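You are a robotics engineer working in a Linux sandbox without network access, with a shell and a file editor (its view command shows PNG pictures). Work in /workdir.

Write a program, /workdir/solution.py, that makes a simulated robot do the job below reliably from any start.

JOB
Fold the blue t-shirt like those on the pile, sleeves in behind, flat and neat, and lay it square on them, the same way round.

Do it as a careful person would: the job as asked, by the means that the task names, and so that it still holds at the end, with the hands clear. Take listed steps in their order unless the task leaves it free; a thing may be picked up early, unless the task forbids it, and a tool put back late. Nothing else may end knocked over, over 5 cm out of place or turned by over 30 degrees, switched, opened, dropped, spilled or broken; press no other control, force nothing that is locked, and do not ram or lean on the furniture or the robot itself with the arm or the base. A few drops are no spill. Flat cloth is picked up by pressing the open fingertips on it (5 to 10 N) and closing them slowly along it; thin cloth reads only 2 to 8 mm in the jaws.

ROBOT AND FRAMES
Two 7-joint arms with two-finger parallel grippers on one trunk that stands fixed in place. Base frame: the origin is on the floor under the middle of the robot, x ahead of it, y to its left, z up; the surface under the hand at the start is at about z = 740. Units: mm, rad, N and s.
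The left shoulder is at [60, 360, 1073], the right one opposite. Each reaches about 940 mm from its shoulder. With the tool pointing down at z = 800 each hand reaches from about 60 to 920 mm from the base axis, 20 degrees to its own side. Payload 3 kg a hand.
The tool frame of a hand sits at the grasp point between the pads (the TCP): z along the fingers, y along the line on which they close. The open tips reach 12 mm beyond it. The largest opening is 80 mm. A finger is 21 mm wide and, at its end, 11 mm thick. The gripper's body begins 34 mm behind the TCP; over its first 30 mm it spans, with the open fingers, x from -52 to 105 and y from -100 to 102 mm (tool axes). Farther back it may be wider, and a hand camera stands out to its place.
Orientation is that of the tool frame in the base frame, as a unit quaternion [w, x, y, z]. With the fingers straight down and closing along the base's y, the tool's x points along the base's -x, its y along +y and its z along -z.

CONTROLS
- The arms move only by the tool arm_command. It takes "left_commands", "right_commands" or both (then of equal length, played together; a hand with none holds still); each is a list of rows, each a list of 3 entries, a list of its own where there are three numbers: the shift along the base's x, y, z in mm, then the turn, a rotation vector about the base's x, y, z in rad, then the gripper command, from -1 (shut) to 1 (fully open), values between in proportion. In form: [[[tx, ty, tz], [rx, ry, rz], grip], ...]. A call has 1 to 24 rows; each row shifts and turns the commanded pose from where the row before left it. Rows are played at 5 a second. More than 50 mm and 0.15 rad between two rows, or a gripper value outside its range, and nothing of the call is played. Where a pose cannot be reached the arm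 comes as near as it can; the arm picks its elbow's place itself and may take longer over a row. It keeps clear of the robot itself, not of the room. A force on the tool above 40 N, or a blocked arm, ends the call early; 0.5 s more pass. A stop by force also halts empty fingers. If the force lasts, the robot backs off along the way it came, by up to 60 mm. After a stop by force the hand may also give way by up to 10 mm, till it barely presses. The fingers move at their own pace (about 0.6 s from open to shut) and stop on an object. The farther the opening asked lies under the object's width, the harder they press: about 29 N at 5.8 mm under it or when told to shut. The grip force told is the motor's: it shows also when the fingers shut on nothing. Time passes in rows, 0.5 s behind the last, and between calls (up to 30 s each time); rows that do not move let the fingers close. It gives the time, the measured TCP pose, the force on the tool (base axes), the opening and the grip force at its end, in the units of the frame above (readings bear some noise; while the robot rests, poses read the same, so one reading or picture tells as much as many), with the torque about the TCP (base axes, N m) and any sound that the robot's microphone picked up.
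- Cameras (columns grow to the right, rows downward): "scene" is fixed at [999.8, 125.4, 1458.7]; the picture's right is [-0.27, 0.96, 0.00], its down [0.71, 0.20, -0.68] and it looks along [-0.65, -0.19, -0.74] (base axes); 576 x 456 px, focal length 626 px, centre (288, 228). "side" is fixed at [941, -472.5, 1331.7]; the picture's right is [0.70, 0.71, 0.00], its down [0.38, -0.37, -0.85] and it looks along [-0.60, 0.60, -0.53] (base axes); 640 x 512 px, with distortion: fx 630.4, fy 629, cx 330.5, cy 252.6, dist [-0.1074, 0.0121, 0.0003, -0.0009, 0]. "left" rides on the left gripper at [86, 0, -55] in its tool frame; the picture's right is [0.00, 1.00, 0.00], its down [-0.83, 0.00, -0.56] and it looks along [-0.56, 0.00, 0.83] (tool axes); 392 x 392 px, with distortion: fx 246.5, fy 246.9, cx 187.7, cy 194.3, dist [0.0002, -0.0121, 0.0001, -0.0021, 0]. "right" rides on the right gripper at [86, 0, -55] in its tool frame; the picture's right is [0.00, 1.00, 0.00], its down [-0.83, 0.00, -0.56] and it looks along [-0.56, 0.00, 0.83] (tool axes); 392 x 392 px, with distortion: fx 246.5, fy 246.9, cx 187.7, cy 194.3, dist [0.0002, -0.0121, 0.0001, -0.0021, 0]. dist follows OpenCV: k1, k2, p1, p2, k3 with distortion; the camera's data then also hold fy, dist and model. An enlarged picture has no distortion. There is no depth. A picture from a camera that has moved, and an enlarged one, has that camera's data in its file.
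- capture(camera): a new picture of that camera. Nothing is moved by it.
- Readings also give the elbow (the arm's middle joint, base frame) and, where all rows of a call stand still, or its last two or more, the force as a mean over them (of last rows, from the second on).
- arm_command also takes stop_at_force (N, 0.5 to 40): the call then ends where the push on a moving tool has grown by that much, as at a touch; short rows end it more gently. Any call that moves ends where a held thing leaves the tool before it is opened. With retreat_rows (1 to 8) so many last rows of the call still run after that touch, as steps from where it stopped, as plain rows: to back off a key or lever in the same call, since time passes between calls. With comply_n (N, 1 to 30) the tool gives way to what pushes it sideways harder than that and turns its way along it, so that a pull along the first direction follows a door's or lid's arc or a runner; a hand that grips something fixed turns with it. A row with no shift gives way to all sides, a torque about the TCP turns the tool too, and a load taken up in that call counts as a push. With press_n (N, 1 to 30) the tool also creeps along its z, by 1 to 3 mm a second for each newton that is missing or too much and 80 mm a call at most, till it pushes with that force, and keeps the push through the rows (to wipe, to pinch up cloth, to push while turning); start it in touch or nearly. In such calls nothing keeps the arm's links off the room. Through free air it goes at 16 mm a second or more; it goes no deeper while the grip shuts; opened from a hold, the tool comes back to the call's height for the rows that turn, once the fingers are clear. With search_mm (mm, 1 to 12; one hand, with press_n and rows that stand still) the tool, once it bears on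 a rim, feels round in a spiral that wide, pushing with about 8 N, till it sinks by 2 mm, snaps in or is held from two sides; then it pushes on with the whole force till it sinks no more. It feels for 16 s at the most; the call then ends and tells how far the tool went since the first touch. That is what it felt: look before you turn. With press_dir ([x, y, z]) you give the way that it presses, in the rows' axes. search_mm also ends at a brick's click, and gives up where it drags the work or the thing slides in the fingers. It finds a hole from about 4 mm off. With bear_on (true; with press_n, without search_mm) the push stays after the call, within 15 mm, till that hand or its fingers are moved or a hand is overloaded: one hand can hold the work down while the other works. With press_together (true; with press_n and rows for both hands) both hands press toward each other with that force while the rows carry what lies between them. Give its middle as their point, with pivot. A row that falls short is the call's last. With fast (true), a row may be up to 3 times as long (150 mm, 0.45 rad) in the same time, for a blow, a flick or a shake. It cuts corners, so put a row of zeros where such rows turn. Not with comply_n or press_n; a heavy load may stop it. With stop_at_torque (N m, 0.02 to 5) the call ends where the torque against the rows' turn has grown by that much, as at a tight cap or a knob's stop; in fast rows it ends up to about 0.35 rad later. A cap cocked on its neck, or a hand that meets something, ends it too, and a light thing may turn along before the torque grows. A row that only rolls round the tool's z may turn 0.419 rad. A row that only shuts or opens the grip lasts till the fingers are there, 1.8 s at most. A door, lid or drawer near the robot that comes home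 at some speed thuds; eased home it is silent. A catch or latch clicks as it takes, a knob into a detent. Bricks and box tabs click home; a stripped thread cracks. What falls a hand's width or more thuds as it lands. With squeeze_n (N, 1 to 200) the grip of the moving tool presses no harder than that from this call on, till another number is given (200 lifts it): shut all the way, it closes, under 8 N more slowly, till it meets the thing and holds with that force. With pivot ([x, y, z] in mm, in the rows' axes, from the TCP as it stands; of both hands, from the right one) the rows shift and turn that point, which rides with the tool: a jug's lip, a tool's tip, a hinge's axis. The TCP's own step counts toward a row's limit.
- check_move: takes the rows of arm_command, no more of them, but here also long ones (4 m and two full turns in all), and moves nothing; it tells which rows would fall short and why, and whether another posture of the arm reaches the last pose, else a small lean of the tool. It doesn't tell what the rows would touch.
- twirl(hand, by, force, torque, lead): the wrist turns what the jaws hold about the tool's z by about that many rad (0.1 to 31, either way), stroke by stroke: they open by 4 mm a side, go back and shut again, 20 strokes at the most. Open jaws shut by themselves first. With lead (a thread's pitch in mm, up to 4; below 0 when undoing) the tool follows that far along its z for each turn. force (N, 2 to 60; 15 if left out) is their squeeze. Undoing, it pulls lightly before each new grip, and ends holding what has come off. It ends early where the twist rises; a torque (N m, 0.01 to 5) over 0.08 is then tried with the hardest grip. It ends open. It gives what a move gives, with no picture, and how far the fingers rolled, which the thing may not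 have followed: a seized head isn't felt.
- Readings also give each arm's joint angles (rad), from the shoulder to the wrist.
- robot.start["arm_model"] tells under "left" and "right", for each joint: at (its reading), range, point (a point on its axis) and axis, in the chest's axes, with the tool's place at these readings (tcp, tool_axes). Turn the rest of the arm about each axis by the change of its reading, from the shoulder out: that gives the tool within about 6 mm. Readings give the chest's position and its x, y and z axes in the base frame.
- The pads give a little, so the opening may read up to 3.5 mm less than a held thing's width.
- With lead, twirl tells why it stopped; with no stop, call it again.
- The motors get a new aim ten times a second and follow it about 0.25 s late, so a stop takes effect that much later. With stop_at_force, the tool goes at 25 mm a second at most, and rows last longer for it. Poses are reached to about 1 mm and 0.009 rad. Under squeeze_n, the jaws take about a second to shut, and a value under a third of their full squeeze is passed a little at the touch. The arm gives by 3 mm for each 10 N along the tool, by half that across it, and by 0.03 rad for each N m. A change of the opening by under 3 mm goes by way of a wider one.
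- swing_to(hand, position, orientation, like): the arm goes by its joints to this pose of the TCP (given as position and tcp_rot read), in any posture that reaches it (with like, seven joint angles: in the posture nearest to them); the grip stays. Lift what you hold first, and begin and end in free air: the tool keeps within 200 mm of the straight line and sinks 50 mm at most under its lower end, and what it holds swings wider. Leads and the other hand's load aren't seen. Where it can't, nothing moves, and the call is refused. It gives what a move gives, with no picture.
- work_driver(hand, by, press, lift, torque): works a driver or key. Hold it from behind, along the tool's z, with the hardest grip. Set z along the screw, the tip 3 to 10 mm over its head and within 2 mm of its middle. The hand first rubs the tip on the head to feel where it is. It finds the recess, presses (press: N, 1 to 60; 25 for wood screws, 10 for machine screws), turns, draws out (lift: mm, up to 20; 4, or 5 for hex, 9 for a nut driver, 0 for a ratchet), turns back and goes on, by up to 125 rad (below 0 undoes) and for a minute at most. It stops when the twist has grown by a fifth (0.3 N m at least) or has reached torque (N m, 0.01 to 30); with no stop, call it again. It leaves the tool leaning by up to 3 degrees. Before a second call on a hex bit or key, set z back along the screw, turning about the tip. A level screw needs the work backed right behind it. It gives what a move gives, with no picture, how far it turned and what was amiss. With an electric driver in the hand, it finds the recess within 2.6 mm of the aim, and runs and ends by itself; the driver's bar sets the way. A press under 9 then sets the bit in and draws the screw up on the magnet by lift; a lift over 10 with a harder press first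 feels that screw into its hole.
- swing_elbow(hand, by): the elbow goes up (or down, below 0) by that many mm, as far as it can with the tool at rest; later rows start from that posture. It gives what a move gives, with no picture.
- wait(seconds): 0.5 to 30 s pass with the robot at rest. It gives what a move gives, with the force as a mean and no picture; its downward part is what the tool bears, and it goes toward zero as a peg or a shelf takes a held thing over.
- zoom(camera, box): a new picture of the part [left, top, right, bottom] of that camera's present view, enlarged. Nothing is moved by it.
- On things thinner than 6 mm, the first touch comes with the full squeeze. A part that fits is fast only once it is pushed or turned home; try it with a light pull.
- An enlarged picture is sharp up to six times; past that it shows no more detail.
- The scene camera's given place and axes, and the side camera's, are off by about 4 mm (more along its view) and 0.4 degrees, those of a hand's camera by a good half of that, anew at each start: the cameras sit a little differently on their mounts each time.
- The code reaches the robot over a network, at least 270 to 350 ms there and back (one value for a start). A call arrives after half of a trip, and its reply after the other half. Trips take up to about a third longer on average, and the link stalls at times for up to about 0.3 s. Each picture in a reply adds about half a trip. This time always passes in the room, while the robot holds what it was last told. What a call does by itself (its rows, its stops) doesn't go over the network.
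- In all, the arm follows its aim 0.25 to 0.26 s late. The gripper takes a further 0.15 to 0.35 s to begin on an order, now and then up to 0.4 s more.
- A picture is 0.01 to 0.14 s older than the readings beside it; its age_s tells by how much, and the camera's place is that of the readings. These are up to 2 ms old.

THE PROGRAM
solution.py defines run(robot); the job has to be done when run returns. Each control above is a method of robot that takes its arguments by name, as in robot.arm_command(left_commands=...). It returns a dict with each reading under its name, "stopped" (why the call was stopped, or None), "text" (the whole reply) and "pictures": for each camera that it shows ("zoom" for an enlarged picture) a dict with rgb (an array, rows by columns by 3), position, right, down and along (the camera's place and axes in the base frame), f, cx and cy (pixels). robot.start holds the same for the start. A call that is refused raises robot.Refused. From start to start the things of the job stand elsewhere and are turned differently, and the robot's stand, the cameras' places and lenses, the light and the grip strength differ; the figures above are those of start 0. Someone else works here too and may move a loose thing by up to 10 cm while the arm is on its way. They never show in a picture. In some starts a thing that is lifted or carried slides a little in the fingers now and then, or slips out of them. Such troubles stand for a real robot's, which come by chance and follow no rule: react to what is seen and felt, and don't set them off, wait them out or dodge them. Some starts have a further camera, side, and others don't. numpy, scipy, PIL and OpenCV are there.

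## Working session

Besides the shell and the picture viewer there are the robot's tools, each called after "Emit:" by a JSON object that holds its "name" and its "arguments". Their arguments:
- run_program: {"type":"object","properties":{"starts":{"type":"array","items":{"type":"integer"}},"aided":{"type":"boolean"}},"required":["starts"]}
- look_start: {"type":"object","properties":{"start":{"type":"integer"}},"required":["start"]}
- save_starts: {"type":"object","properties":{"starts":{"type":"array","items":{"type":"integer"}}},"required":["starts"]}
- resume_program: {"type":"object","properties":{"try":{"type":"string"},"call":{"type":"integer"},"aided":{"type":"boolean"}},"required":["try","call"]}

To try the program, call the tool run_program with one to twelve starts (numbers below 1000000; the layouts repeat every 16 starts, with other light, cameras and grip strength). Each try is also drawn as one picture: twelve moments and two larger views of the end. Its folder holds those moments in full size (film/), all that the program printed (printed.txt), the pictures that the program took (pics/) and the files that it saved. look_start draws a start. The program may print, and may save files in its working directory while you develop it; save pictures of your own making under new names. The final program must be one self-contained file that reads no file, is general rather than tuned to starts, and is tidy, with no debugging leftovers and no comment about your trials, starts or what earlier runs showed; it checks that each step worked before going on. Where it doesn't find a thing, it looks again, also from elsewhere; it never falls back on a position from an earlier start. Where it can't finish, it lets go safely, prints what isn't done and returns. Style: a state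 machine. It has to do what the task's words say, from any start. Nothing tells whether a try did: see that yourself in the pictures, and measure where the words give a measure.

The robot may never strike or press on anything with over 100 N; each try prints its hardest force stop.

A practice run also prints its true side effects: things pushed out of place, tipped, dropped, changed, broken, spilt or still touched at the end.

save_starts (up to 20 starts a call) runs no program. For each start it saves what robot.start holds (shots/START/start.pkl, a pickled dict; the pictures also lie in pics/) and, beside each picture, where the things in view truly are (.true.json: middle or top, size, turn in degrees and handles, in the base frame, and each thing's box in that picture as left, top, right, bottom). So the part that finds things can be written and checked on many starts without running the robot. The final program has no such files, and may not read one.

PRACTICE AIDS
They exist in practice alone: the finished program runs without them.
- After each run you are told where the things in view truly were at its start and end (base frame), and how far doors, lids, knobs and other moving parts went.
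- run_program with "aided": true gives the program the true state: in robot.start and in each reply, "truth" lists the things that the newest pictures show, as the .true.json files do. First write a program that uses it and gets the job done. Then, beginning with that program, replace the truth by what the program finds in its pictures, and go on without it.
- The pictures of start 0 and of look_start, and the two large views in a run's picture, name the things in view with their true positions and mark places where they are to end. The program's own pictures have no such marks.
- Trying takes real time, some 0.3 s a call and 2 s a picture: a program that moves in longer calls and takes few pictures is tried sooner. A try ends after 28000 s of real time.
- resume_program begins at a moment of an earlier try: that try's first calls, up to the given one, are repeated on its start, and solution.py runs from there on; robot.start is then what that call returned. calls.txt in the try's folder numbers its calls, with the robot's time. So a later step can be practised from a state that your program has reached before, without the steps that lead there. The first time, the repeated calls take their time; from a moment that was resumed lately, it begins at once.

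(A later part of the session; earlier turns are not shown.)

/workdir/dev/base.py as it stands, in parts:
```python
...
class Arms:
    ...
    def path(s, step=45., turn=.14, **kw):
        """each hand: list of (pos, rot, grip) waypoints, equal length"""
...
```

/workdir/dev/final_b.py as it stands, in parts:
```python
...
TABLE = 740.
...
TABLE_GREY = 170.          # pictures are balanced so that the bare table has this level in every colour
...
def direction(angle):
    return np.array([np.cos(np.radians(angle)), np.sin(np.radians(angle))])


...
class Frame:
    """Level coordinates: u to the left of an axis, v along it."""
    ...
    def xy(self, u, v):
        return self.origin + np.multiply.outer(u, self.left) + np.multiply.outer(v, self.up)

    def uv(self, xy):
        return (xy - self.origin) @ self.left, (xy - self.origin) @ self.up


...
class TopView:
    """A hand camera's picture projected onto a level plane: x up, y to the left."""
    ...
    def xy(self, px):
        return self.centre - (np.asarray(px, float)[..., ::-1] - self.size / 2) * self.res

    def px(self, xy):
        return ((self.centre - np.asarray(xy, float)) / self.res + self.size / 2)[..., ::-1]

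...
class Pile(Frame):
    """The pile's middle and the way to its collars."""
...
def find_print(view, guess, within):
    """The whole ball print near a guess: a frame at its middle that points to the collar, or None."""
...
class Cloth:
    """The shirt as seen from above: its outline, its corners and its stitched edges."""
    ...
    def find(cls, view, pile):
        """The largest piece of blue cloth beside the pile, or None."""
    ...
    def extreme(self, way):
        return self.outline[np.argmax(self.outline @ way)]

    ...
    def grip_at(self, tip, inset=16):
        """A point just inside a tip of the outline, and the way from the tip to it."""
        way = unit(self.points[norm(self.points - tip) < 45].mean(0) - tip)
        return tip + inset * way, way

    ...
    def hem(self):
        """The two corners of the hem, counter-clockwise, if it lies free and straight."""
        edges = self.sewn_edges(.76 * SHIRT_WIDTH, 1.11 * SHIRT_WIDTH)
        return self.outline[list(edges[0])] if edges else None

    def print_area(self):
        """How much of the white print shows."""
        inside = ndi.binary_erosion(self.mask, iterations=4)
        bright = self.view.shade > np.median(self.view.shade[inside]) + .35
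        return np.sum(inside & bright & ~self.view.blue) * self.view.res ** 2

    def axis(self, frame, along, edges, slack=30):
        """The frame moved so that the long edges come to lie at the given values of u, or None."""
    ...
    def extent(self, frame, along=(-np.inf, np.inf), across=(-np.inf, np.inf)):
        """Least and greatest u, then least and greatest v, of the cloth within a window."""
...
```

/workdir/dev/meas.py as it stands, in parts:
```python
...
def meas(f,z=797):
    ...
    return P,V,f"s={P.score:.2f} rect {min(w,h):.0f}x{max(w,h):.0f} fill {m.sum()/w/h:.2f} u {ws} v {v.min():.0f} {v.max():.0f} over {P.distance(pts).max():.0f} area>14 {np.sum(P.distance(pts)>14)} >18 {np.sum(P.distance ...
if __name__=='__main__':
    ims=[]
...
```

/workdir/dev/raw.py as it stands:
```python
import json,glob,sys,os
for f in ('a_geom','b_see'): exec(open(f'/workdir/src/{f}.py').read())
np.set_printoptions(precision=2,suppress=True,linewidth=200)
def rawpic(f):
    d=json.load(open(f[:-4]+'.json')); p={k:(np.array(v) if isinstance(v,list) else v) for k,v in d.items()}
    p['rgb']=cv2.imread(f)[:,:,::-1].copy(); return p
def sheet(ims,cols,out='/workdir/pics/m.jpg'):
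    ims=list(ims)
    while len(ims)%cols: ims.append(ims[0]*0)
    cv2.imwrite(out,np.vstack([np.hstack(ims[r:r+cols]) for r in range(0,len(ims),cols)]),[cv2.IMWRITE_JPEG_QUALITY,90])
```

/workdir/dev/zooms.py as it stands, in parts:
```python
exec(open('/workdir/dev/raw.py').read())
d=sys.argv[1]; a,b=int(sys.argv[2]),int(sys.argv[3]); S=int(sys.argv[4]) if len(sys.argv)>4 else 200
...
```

View /workdir/pics/m.jpg

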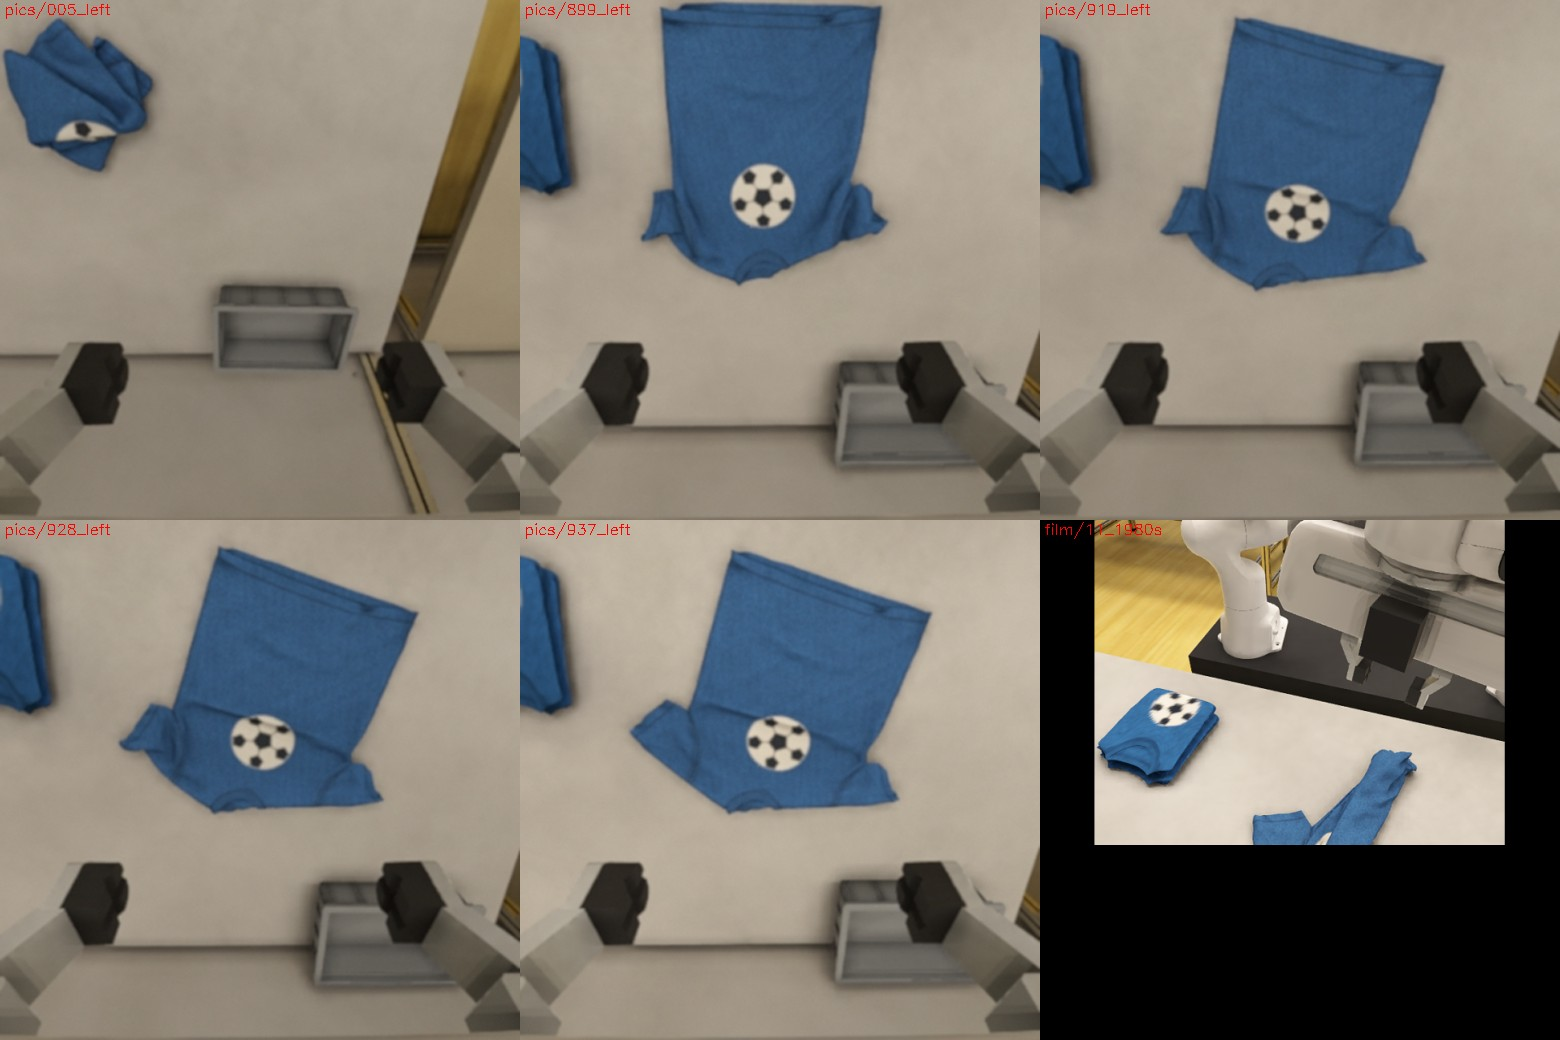

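```bash
cd /workdir; cat > /tmp/bin.py <<'E'
exec(open('/workdir/dev/raw.py').read())
fs=sorted(glob.glob('/workdir/runs/033_start67/pics/*_left.png'))
ims=[]
for f in [fs[i] for i in list(range(1,len(fs),4))+[-1]]:
    p=rawpic(f); V=TopView(p,[900,250],220,TABLE+94,2.2); im=V.rgb[:,:,::-1].copy()
    cv2.circle(im,tuple(int(v) for v in V.px([940,270])),3,(0,0,255),-1)
    cv2.putText(im,os.path.basename(f)[:3],(3,14),0,.45,(0,0,255),1); ims.append(cv2.resize(im,(200,200)))
sheet(ims,8)
E
python3 /tmp/bin.py
```

```text
(no output)
```

View /workdir/pics/m.jpg

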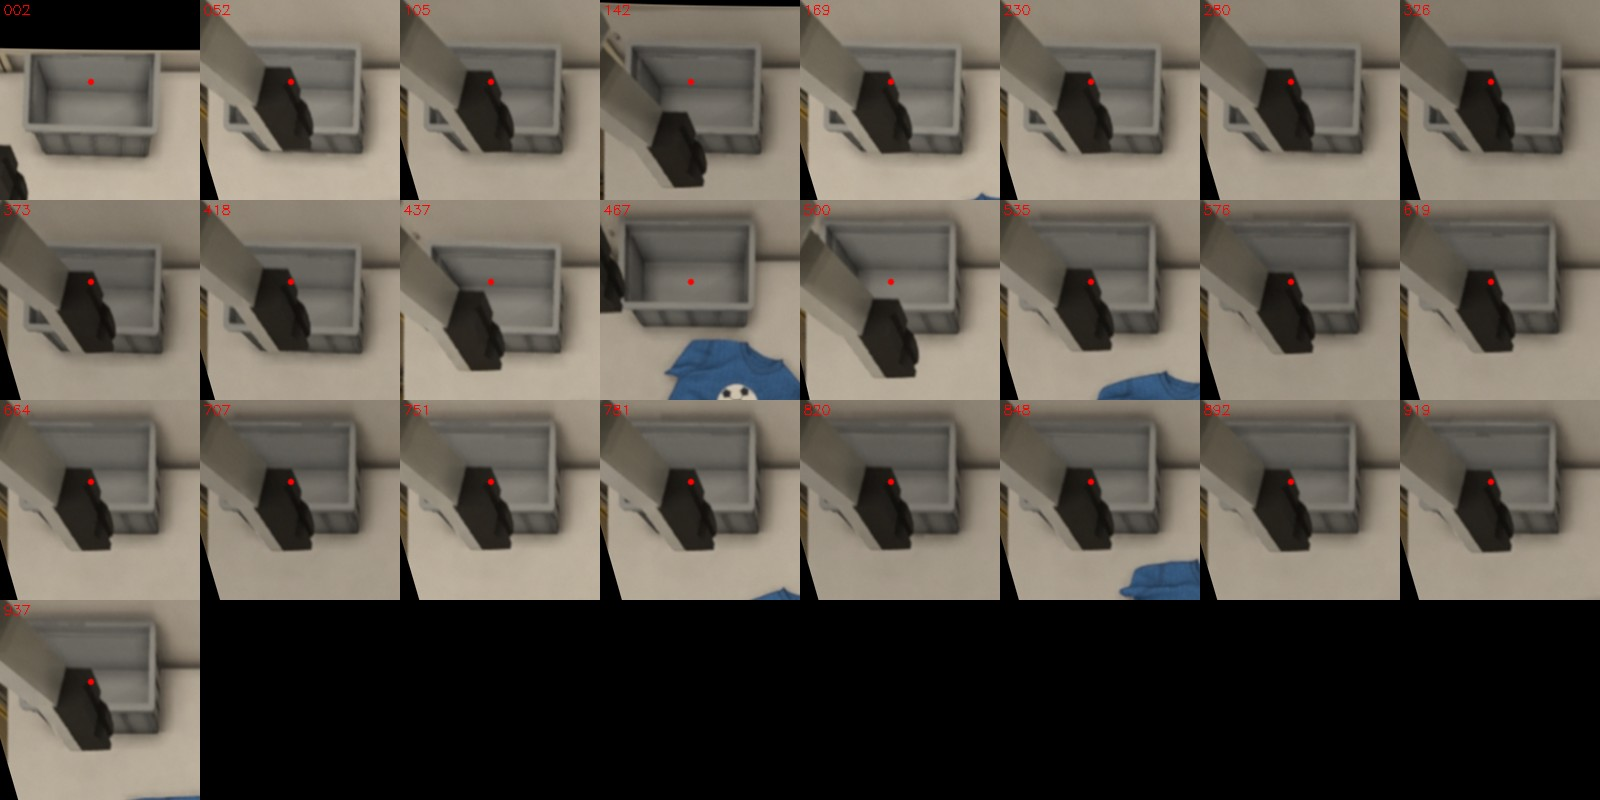

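```bash
cd /workdir; cat > dev/sleeves.py <<'E'
exec(open('/workdir/dev/raw.py').read())
def load(d,n,tint={}):
    if d not in tint:
        tint[d]=np.median([np.median(cv2.imread(f)[98:,:,::-1],axis=(0,1)) for f in glob.glob(f'/workdir/runs/{d}/pics/*_left.png')[:15]],axis=0)
    p=rawpic(f'/workdir/runs/{d}/pics/{n:03d}_zoom.png'); p['rgb']=np.clip(p['rgb']*(TABLE_GREY/tint[d]),0,255).astype('u1')
    h=p['rgb'].shape[0]/2; ray=p['along']+(h-p['cx'])/p['f']*p['right']+(h-p['cy'])/p['f']*p['down']
    c=p['position']+ray*(746-p['position'][2])/ray[2]
    V=TopView(p,c[:2],330); C=Cloth.find(V,Pile([0,-2000],[1,0]))
    ball=find_print(V,Frame(C.middle+[40,0],[1,0]),130)
    F=ball and C.axis(ball,(-200,-60),[155,-155])
    return V,C,F
IDEAL=[(155,-269),(158,-9),(195,-16),(243,62),(131,120),(48,156)]
def draw(V,C,F,name,extra=None):
    im=V.rgb[:,:,::-1].copy()
    if F:
        P=IDEAL+[(-u,v) for u,v in IDEAL[::-1]]
        cv2.polylines(im,[V.px(np.array([F.xy(u,v) for u,v in P])).round().astype('i4')],True,(0,255,0),1)
        sh=[np.sum(s*F.uv(C.points)[0]>160)/6600 for s in (1,-1)]
        if extra: extra(im,V,C,F,sh)
        c=V.px(F.xy(0,40)).astype(int); im=cv2.getRectSubPix(im,(540,270),tuple(map(float,c)))
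        cv2.putText(im,f'{name} {sh[0]:.2f} {sh[1]:.2f} y{F.yaw:.0f}',(150,262),0,.55,(0,0,255),2)
    else: im=np.zeros((270,540,3),'u1')
    return im
def old(im,V,C,F,sh):
    for s,q in zip((1,-1),sh):
        if q<.82 and max(s*C.extent(F,along=(-12,2))[:2])>=176:
            tip=C.extreme(s*F.left); g,_=C.grip_at(tip); goal=g-tip+F.xy(s*243,62)+8*direction(F.yaw+118*s)
            cv2.arrowedLine(im,tuple(V.px(g).astype(int)),tuple(V.px(goal).astype(int)),(0,0,255),2)
if __name__=='__main__':
    L=[('033_start67',n) for n in (161,170,180,438,447,501,510,773,823,831,902,911,929)]+[('033_start61',n) for n in (85,98,413,481,490)]+[('033_start63',n) for n in (531,540,547)]
    sheet([draw(*load(d,n),d[-2:]+':'+str(n),old) for d,n in L],3)
E
python3 dev/sleeves.py
```

```text
(no output)
```

View /workdir/pics/m.jpg

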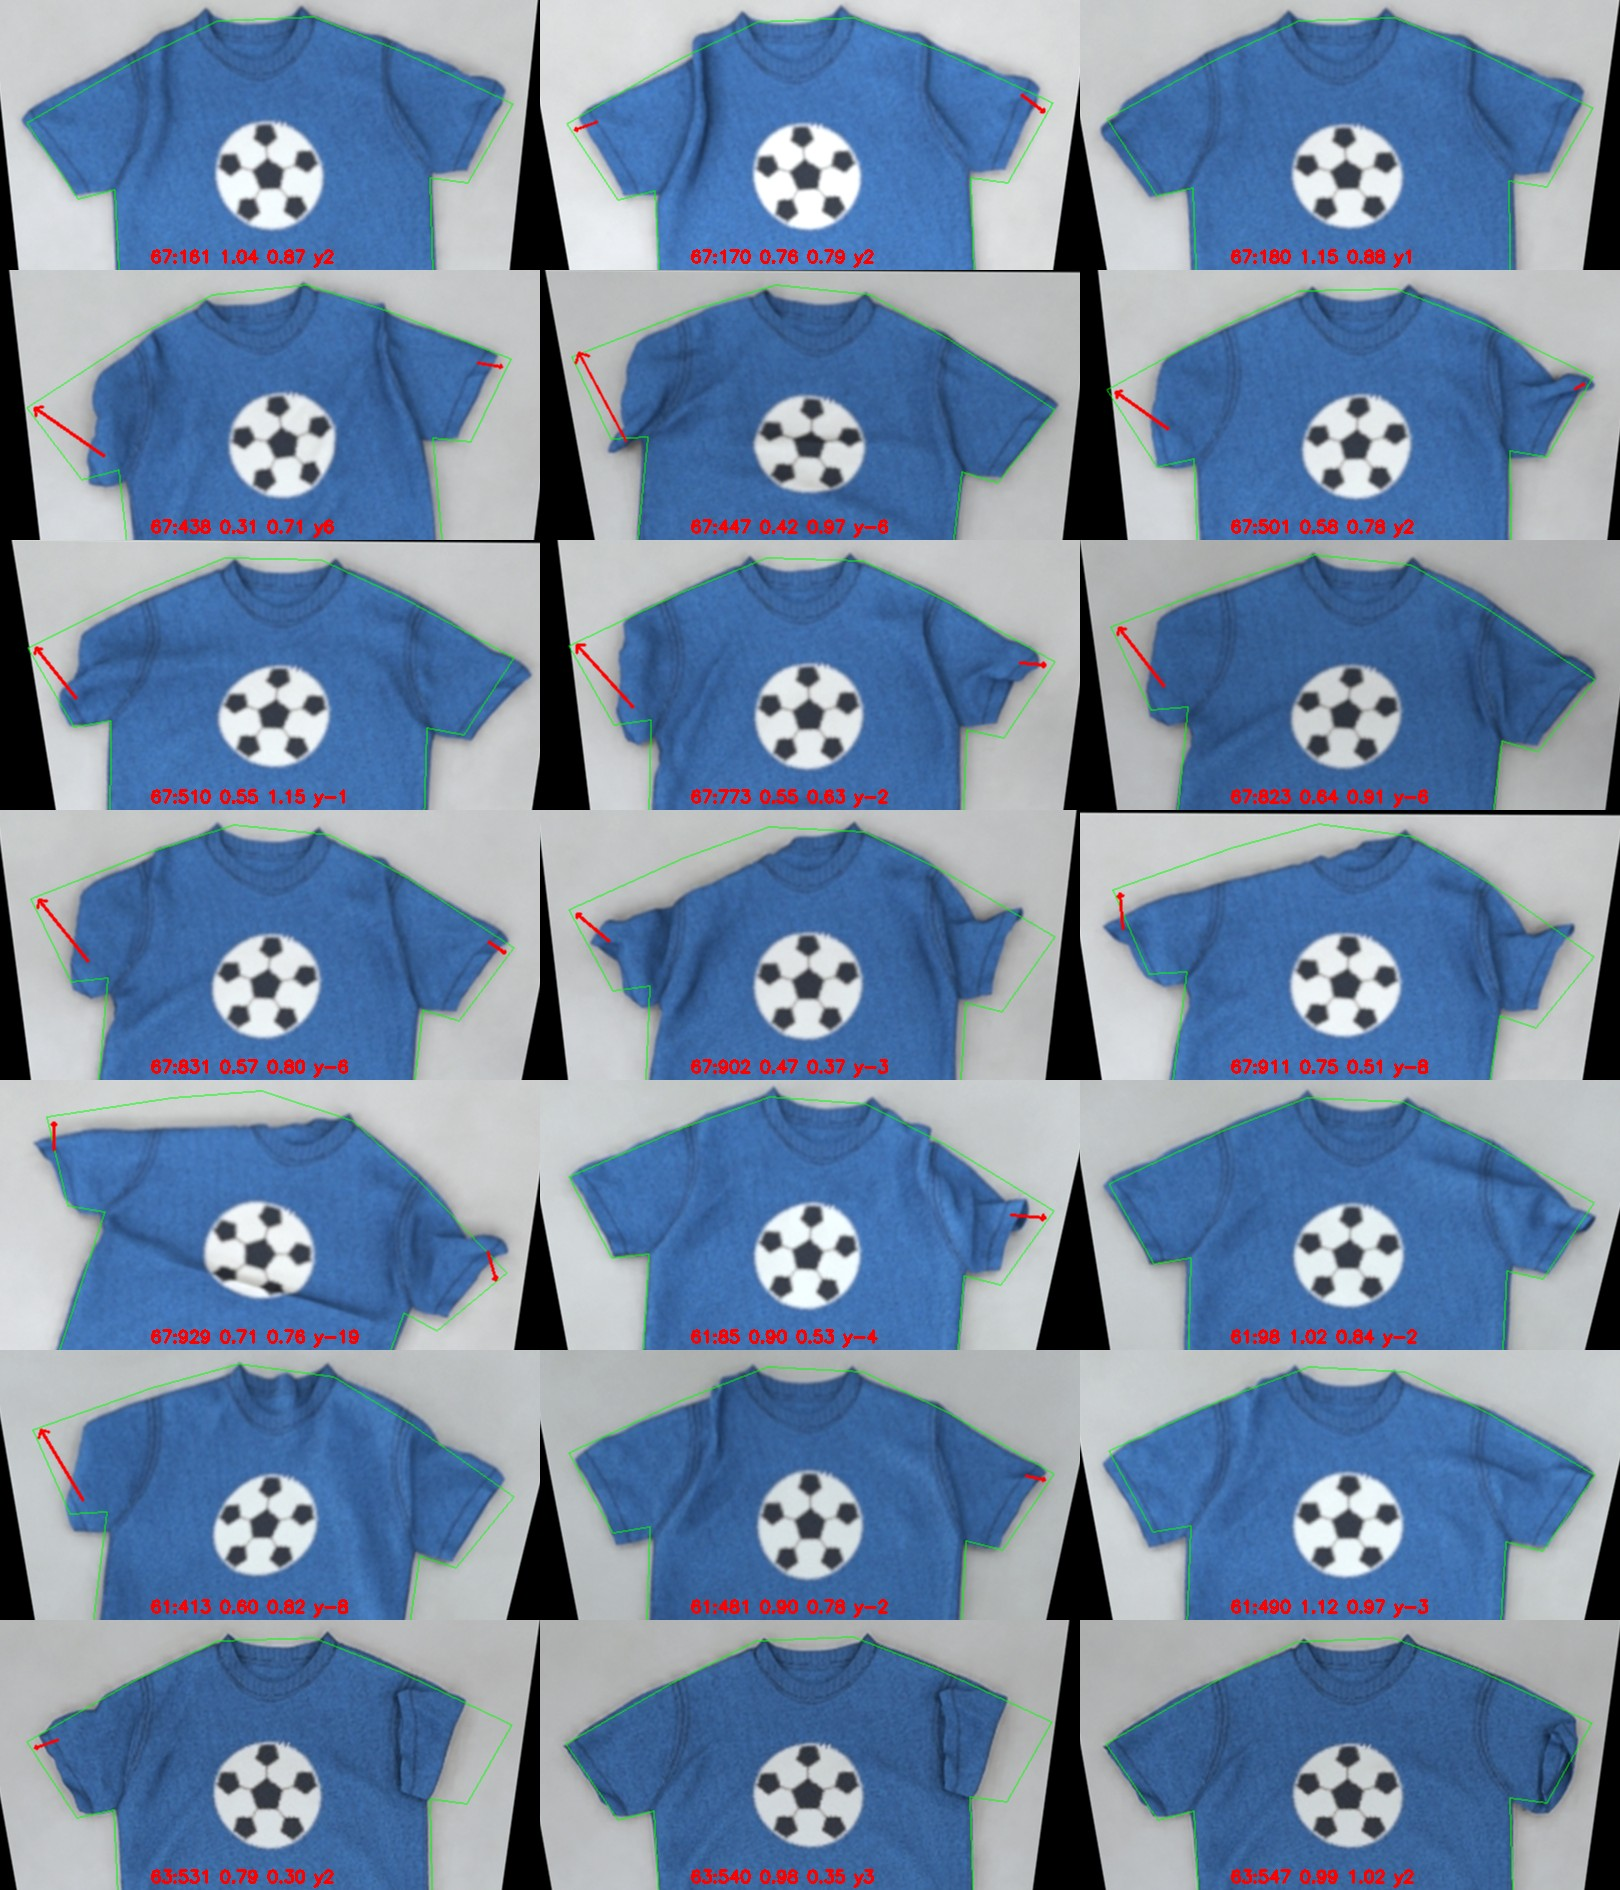

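```bash
cd /workdir; cat > /tmp/rej.py <<'E'
exec(open('/workdir/dev/meas.py').read().split("if __name__")[0])
ims=[]
for d,n,b in (('033_start67',218,206),('033_start61',244,232),('033_start61',542,531),('033_start63',None,724)):
    f=f'/workdir/runs/{d}/pics/{n:03d}_right.png' if n else sorted(glob.glob(f'/workdir/runs/{d}/pics/*_right.png'))[-1]
    P,V,s=meas(f); print(d,s)
    Q,_,_=meas(f'/workdir/runs/{d}/pics/{b:03d}_right.png',780)
    im=cv2.resize(V.rgb[:,:,::-1],None,fx=1.2,fy=1.2,interpolation=cv2.INTER_CUBIC)
    cv2.polylines(im,[(V.px(np.array([Q.xy(88*a,110*b) for a,b in((1,1),(1,-1),(-1,-1),(-1,1))]))*1.2).astype('i4')],True,(0,255,0),1)
    print('  off',Q.uv(P.origin),P.yaw-Q.yaw); ims.append(im)
for d,n in (('033_start67',191),('033_start67',204),('033_start61',199),('033_start61',212)):
    ims.append(cv2.resize(cv2.imread(f'/workdir/runs/{d}/pics/{n:03d}_zoom.png'),ims[0].shape[:2]))
sheet(ims,4)
E
python3 /tmp/rej.py
```

```text
033_start67 s=0.72 rect 208x222 fill 0.86 u [(-89, 89), (-108, 92), (-112, 95)] v -114 113 over 24 area>14 718 >18 378 >22 103
  off (np.float64(6.42736609277981), np.float64(6.900536916951559)) 5.8068567211351905
033_start61 s=0.68 rect 209x219 fill 0.86 u [(-96, 97), (-92, 113), (-92, 116)] v -112 108 over 28 area>14 969 >18 565 >22 248
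  off (np.float64(-2.699302237779508), np.float64(7.053065699920301)) -4.384828336907062
033_start61 s=0.74 rect 191x208 fill 0.88 u [(-89, 83), (-92, 89), (-96, 95)] v -110 100 over 8 area>14 0 >18 0 >22 0
  off (np.float64(2.3294148078637855), np.float64(8.915629731991082)) -2.566910975888029
033_start63 s=0.73 rect 199x213 fill 0.87 u [(-83, 87), (-95, 99), (-95, 103)] v -111 102 over 15 area>14 12 >18 0 >22 0
  off (np.float64(-7.407124656726443), np.float64(3.8998204698487697)) -0.34174211444668323
```

View /workdir/pics/m.jpg

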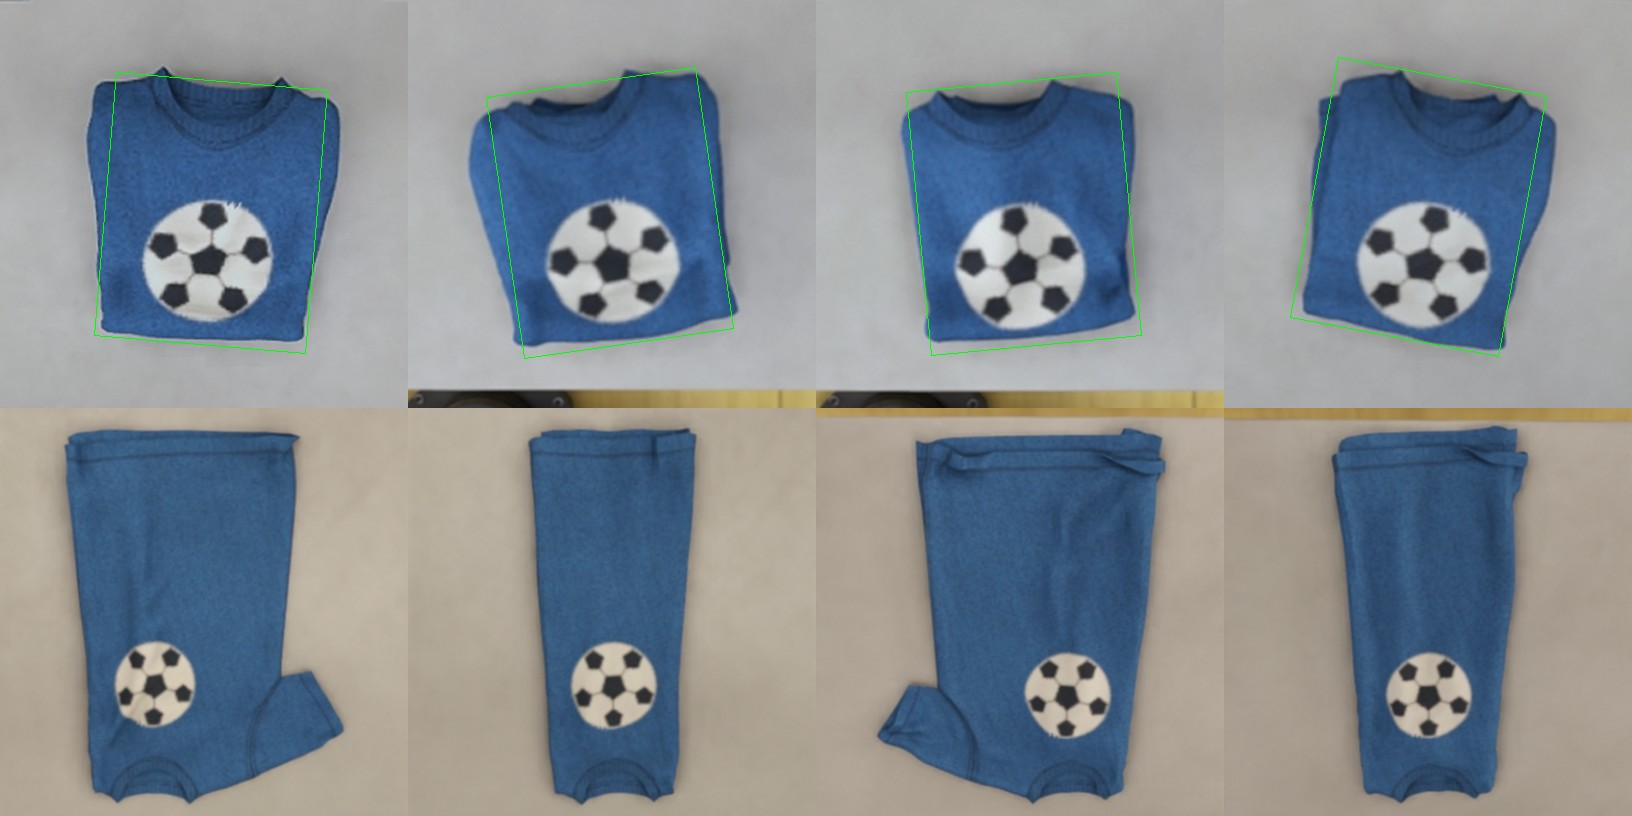

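```bash
cd /workdir; python3 dev/meas.py 028 033 2>&1 | cut -c1-170 | head -12; python3 - <<'E'
import cv2
im=cv2.imread('/workdir/pics/m.jpg'); cv2.imwrite('/workdir/pics/m.jpg',cv2.resize(im,None,fx=.7,fy=.7,interpolation=cv2.INTER_AREA))
E
```

```text
/028_start48 s=0.78 rect 186x216 fill 0.64 u [(-83, 82), (-92, 91), (-94, 91)] v -111 107 over 6 area>14 0 >18 0 >22 0
/028_start49 s=0.75 rect 199x221 fill 0.84 u [(-83, 85), (-92, 92), (-103, 95)] v -112 111 over 15 area>14 39 >18 0 >22 0
/028_start50 s=0.71 rect 209x215 fill 0.82 u [(-88, 79), (-97, 94), (-110, 99)] v -111 104 over 22 area>14 247 >18 86 >22 1
/028_start51 s=0.75 rect 187x218 fill 0.87 u [(-82, 80), (-90, 92), (-94, 93)] v -113 106 over 6 area>14 0 >18 0 >22 0
/028_start52 s=0.73 rect 195x219 fill 0.86 u [(-85, 81), (-101, 90), (-104, 90)] v -112 107 over 16 area>14 31 >18 0 >22 0
/028_start53 s=0.71 rect 208x216 fill 0.86 u [(-85, 90), (-95, 102), (-103, 106)] v -111 107 over 18 area>14 182 >18 0 >22 0
/028_start54 s=0.76 rect 181x224 fill 0.90 u [(-86, 82), (-90, 89), (-91, 90)] v -114 112 over 5 area>14 0 >18 0 >22 0
/028_start55 s=0.77 rect 184x216 fill 0.64 u [(-90, 76), (-90, 89), (-93, 90)] v -112 110 over 5 area>14 0 >18 0 >22 0
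/028_start56 s=0.75 rect 193x217 fill 0.86 u [(-88, 78), (-92, 91), (-96, 97)] v -112 107 over 9 area>14 0 >18 0 >22 0
/028_start57 s=0.73 rect 192x217 fill 0.85 u [(-81, 83), (-86, 93), (-98, 96)] v -112 105 over 10 area>14 0 >18 0 >22 0
/028_start58 s=0.77 rect 193x222 fill 0.85 u [(-82, 81), (-90, 90), (-93, 100)] v -112 111 over 12 area>14 0 >18 0 >22 0
/028_start59 s=0.76 rect 172x212 fill 0.69 u [(-84, 84), (-85, 86), (-86, 87)] v -102 110 over 1 area>14 0 >18 0 >22 0
```

View /workdir/pics/m.jpg

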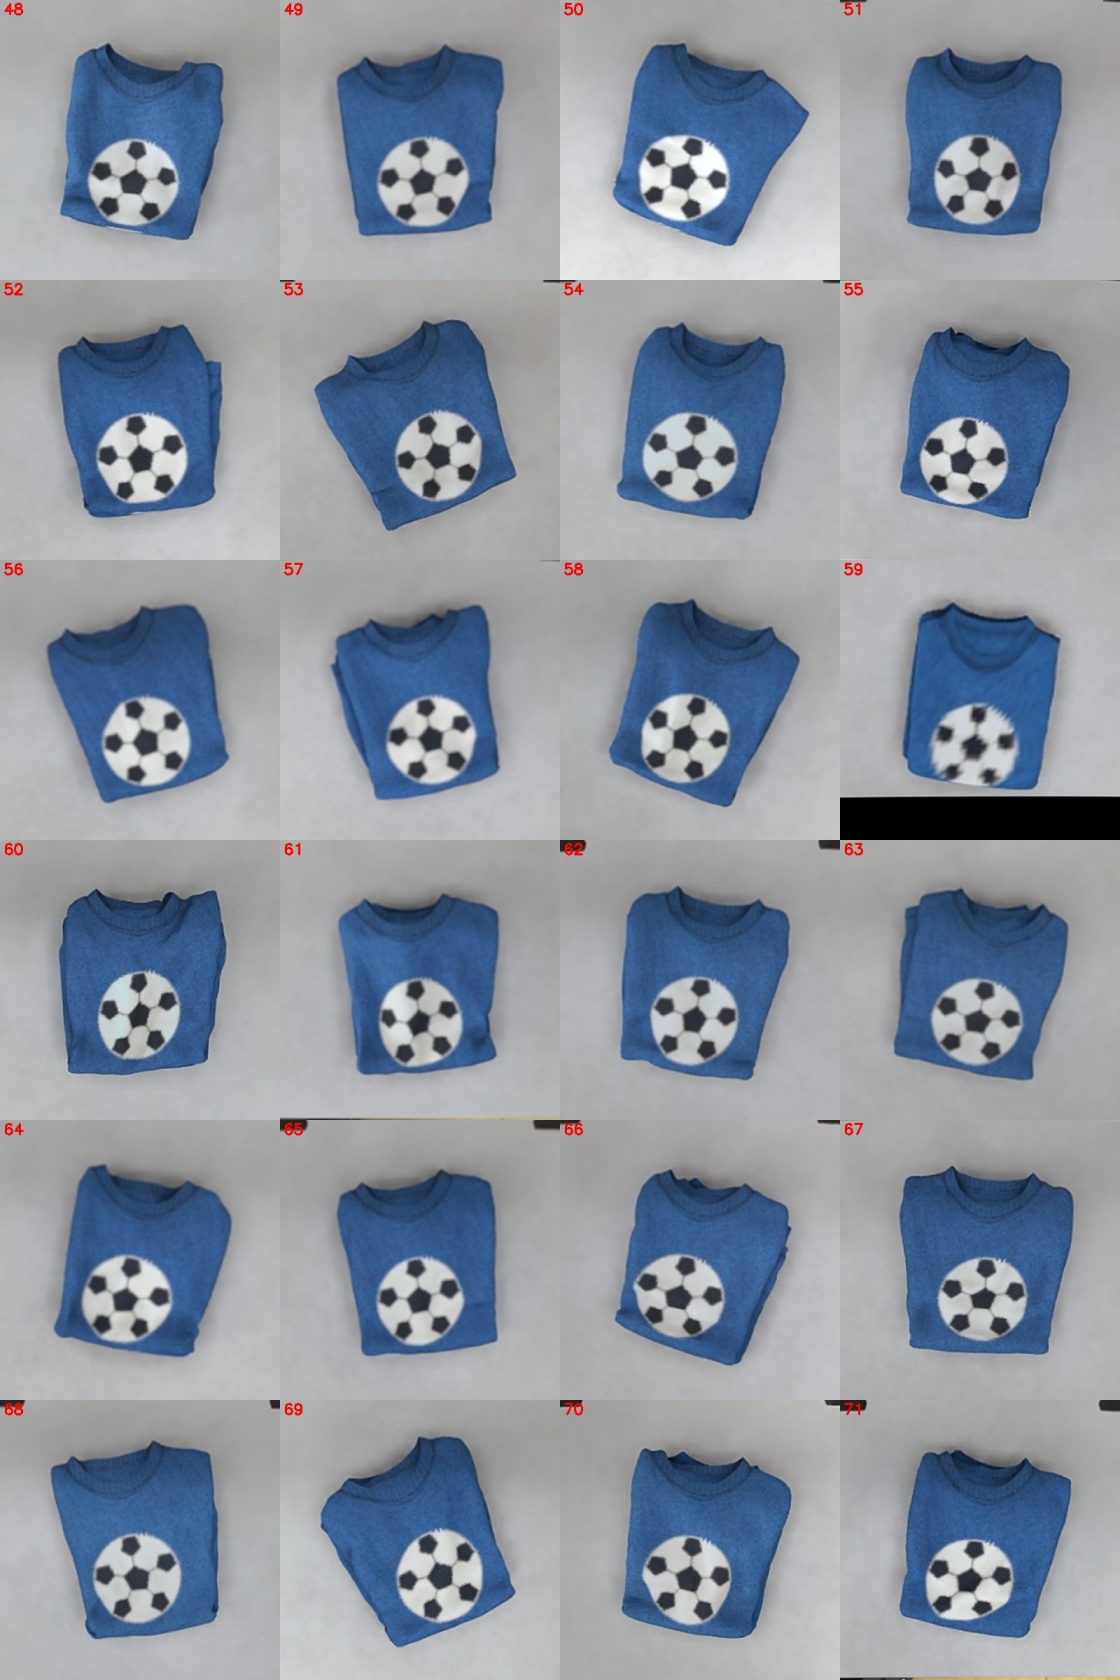

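```bash
cd /workdir; cat > /tmp/hems.py <<'E'
exec(open('/workdir/dev/sleeves.py').read().split("IDEAL=")[0].replace("    ball=find_print","    return V,C,None\n    ball=find_print"))
import pickle
out=[]
for d in sorted(glob.glob('/workdir/runs/033_start*')+glob.glob('/workdir/runs/028_start*')):
    d=os.path.basename(d)
    if d=='028_start59': continue
    for f in sorted(glob.glob(f'/workdir/runs/{d}/pics/*_zoom.png'))[1:]:
        n=int(os.path.basename(f)[:3])
        try: V,C,_=load(d,n)
        except Exception as e: continue
        if C is None or C.area>100e3: continue
        h=C.hem()
        im=V.rgb[:,:,::-1].copy()
        if h is not None: cv2.line(im,*[tuple(V.px(p).astype(int)) for p in h],(0,0,255),3)
        c=V.px(C.middle); im=cv2.getRectSubPix(im,(600,450),tuple(map(float,c)))
        out.append((d,n,C.area,h is not None,C.print_area(),cv2.resize(im,(264,198),interpolation=cv2.INTER_AREA)))
pickle.dump(out,open('/tmp/hems.pkl','wb'))
ims=[]
for d,n,a,h,p,im in out:
    if h and a<72e3:
        cv2.putText(im,f'{d[-2:]}:{n} {a/1e3:.0f} p{p:.0f}',(3,190),0,.55,(0,0,255),2); ims.append(im)
print(len(out),len(ims)); sheet(ims,6)
E
time python3 /tmp/hems.py
```

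```text
189 10
real	1m24.455s
user	1m19.216s
sys	0m7.263s
```

View /workdir/pics/m.jpg

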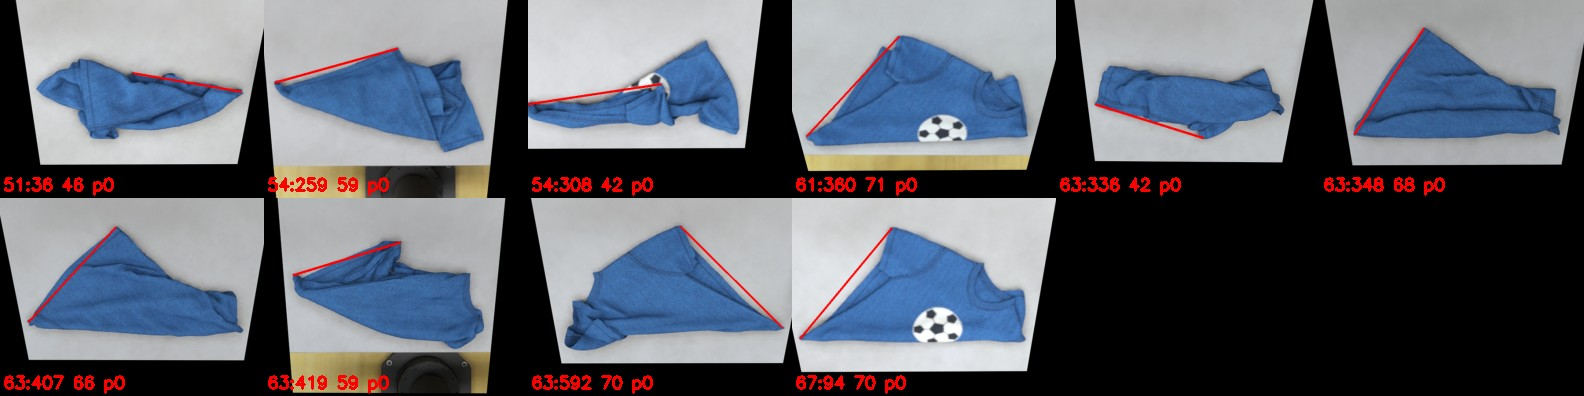

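```bash
cd /workdir; grep -H -B3 "^TROUBLE" runs/0{2[0-9],3[0-2]}_*/log.txt 2>/dev/null | grep -E "TROUBLE" | cut -c1-220 | head -30; for d in 61 63 67; do echo == $d; python3 - <<E
L=[l.split() for l in open('/workdir/runs/033_start$d/calls.txt')]
t=0;seg=[]
for l in L:
    dt=float(l[1])-t; t=float(l[1])
    if l[3]=='zoom':
        if seg and seg[-1]!='' : 
            s=' '.join(seg)
            if len([x for x in seg if x[0]=='a'])<7: print(l[0],s)
        seg=[]
    elif l[3]!='capture': seg.append(f'{l[3][0]}{dt:.1f}')
E
done
```

```text
runs/023_start21/log.txt:TROUBLE no cloth in the fingers
runs/023_start21/log.txt:TROUBLE no cloth in the fingers
runs/023_start21/log.txt:TROUBLE no cloth in the fingers
runs/023_start21/log.txt:TROUBLE no cloth in the fingers
runs/023_start21/log.txt:TROUBLE no cloth in the fingers
runs/023_start21/log.txt:TROUBLE no cloth in the fingers
runs/023_start24/log.txt:TROUBLE stopped in row 1 (right hand): the force on the tool passed its limit at 40 N (the readings are from after the stop); the commanded pose is now the measured one
runs/023_start27/log.txt:TROUBLE no cloth in the fingers
runs/024_start35/log.txt:TROUBLE the pile is out of reach
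runs/024_start35/log.txt:TROUBLE the pile is out of reach
runs/024_start35/log.txt:TROUBLE the pile is out of reach
runs/024_start35/log.txt:TROUBLE the pile is out of reach
runs/024_start35/log.txt:TROUBLE the pile is out of reach
runs/024_start35/log.txt:TROUBLE the pile is out of reach
runs/024_start35/log.txt:TROUBLE the pile is out of reach
runs/024_start35/log.txt:TROUBLE the pile is out of reach
runs/024_start35/log.txt:TROUBLE the pile is out of reach
runs/024_start35/log.txt:TROUBLE the pile is out of reach
runs/024_start35/log.txt:TROUBLE the pile is out of reach
runs/024_start35/log.txt:TROUBLE the pile is out of reach
runs/024_start35/log.txt:TROUBLE the pile is out of reach
runs/024_start35/log.txt:TROUBLE the pile is out of reach
runs/024_start35/log.txt:TROUBLE the pile is out of reach
runs/024_start35/log.txt:TROUBLE the pile is out of reach
runs/024_start35/log.txt:TROUBLE the pile is out of reach
runs/024_start35/log.txt:TROUBLE the pile is out of reach
runs/024_start35/log.txt:TROUBLE the pile is out of reach
runs/024_start35/log.txt:TROUBLE the pile is out of reach
runs/024_start35/log.txt:TROUBLE the pile is out of reach
runs/024_start35/log.txt:TROUBLE the pile is out of reach
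== 61
9 a1.6 a2.4 a6.6
57 a2.7 a3.7 a1.6 a2.1
140 a3.9 a1.8 a6.8 a1.3 a2.1 a3.2
146 a2.7 a3.7 a2.2 a3.0
153 a3.6 a3.0 a3.8 a1.6 a2.4
258 c0.7 a2.8 a1.7 a1.1 a1.5 a1.9 a3.2
362 a2.8 a3.0 a1.4 a2.5
419 a2.8 a3.1 a1.5 a3.1
427 a3.5 a1.6 a6.7 a1.9 a2.6 a3.1
== 63
9 a2.3 a2.3 a5.2
259 c0.7 a3.0 a1.6 a2.4 a2.6 a3.5
475 a2.7 a3.0 a1.4 a2.5
491 a2.6 a2.7 a3.0 a1.4 a3.0
564 c0.8 a2.6 a1.6 a2.0 a1.9 a3.1
626 a4.0 a3.0 a1.4 a3.8 a2.2
635 a3.4 a2.4 a3.1 a1.4 a2.1 a2.2
== 67
9 a1.6 a1.5 a5.9
114 a4.4 a2.9 a2.2 a3.5 a2.2
122 a3.4 a1.6 a2.8 a1.8 a2.7 a2.8
130 a3.6 a3.4 a1.5 a3.5 a2.2
138 a2.7 a1.6 a2.4 a1.4 a1.9 a2.2
377 a3.9 a3.0 a1.6 a3.8 a2.4
447 a3.5 a3.7 a1.5 a3.2 a2.2
481 a4.1 a5.0 a1.9 a4.2 s5.6
488 a3.7 a4.8 a1.9 a4.4 s5.5
710 a4.8 a3.8 a1.5 a3.1 s3.1 a1.7
759 a3.5 a3.0 a1.4 a3.1 a2.3
767 a2.4 a1.6 a2.8 a1.3 a2.6 a2.3
836 a4.0 a3.0 a1.5 a4.0 a2.3
```

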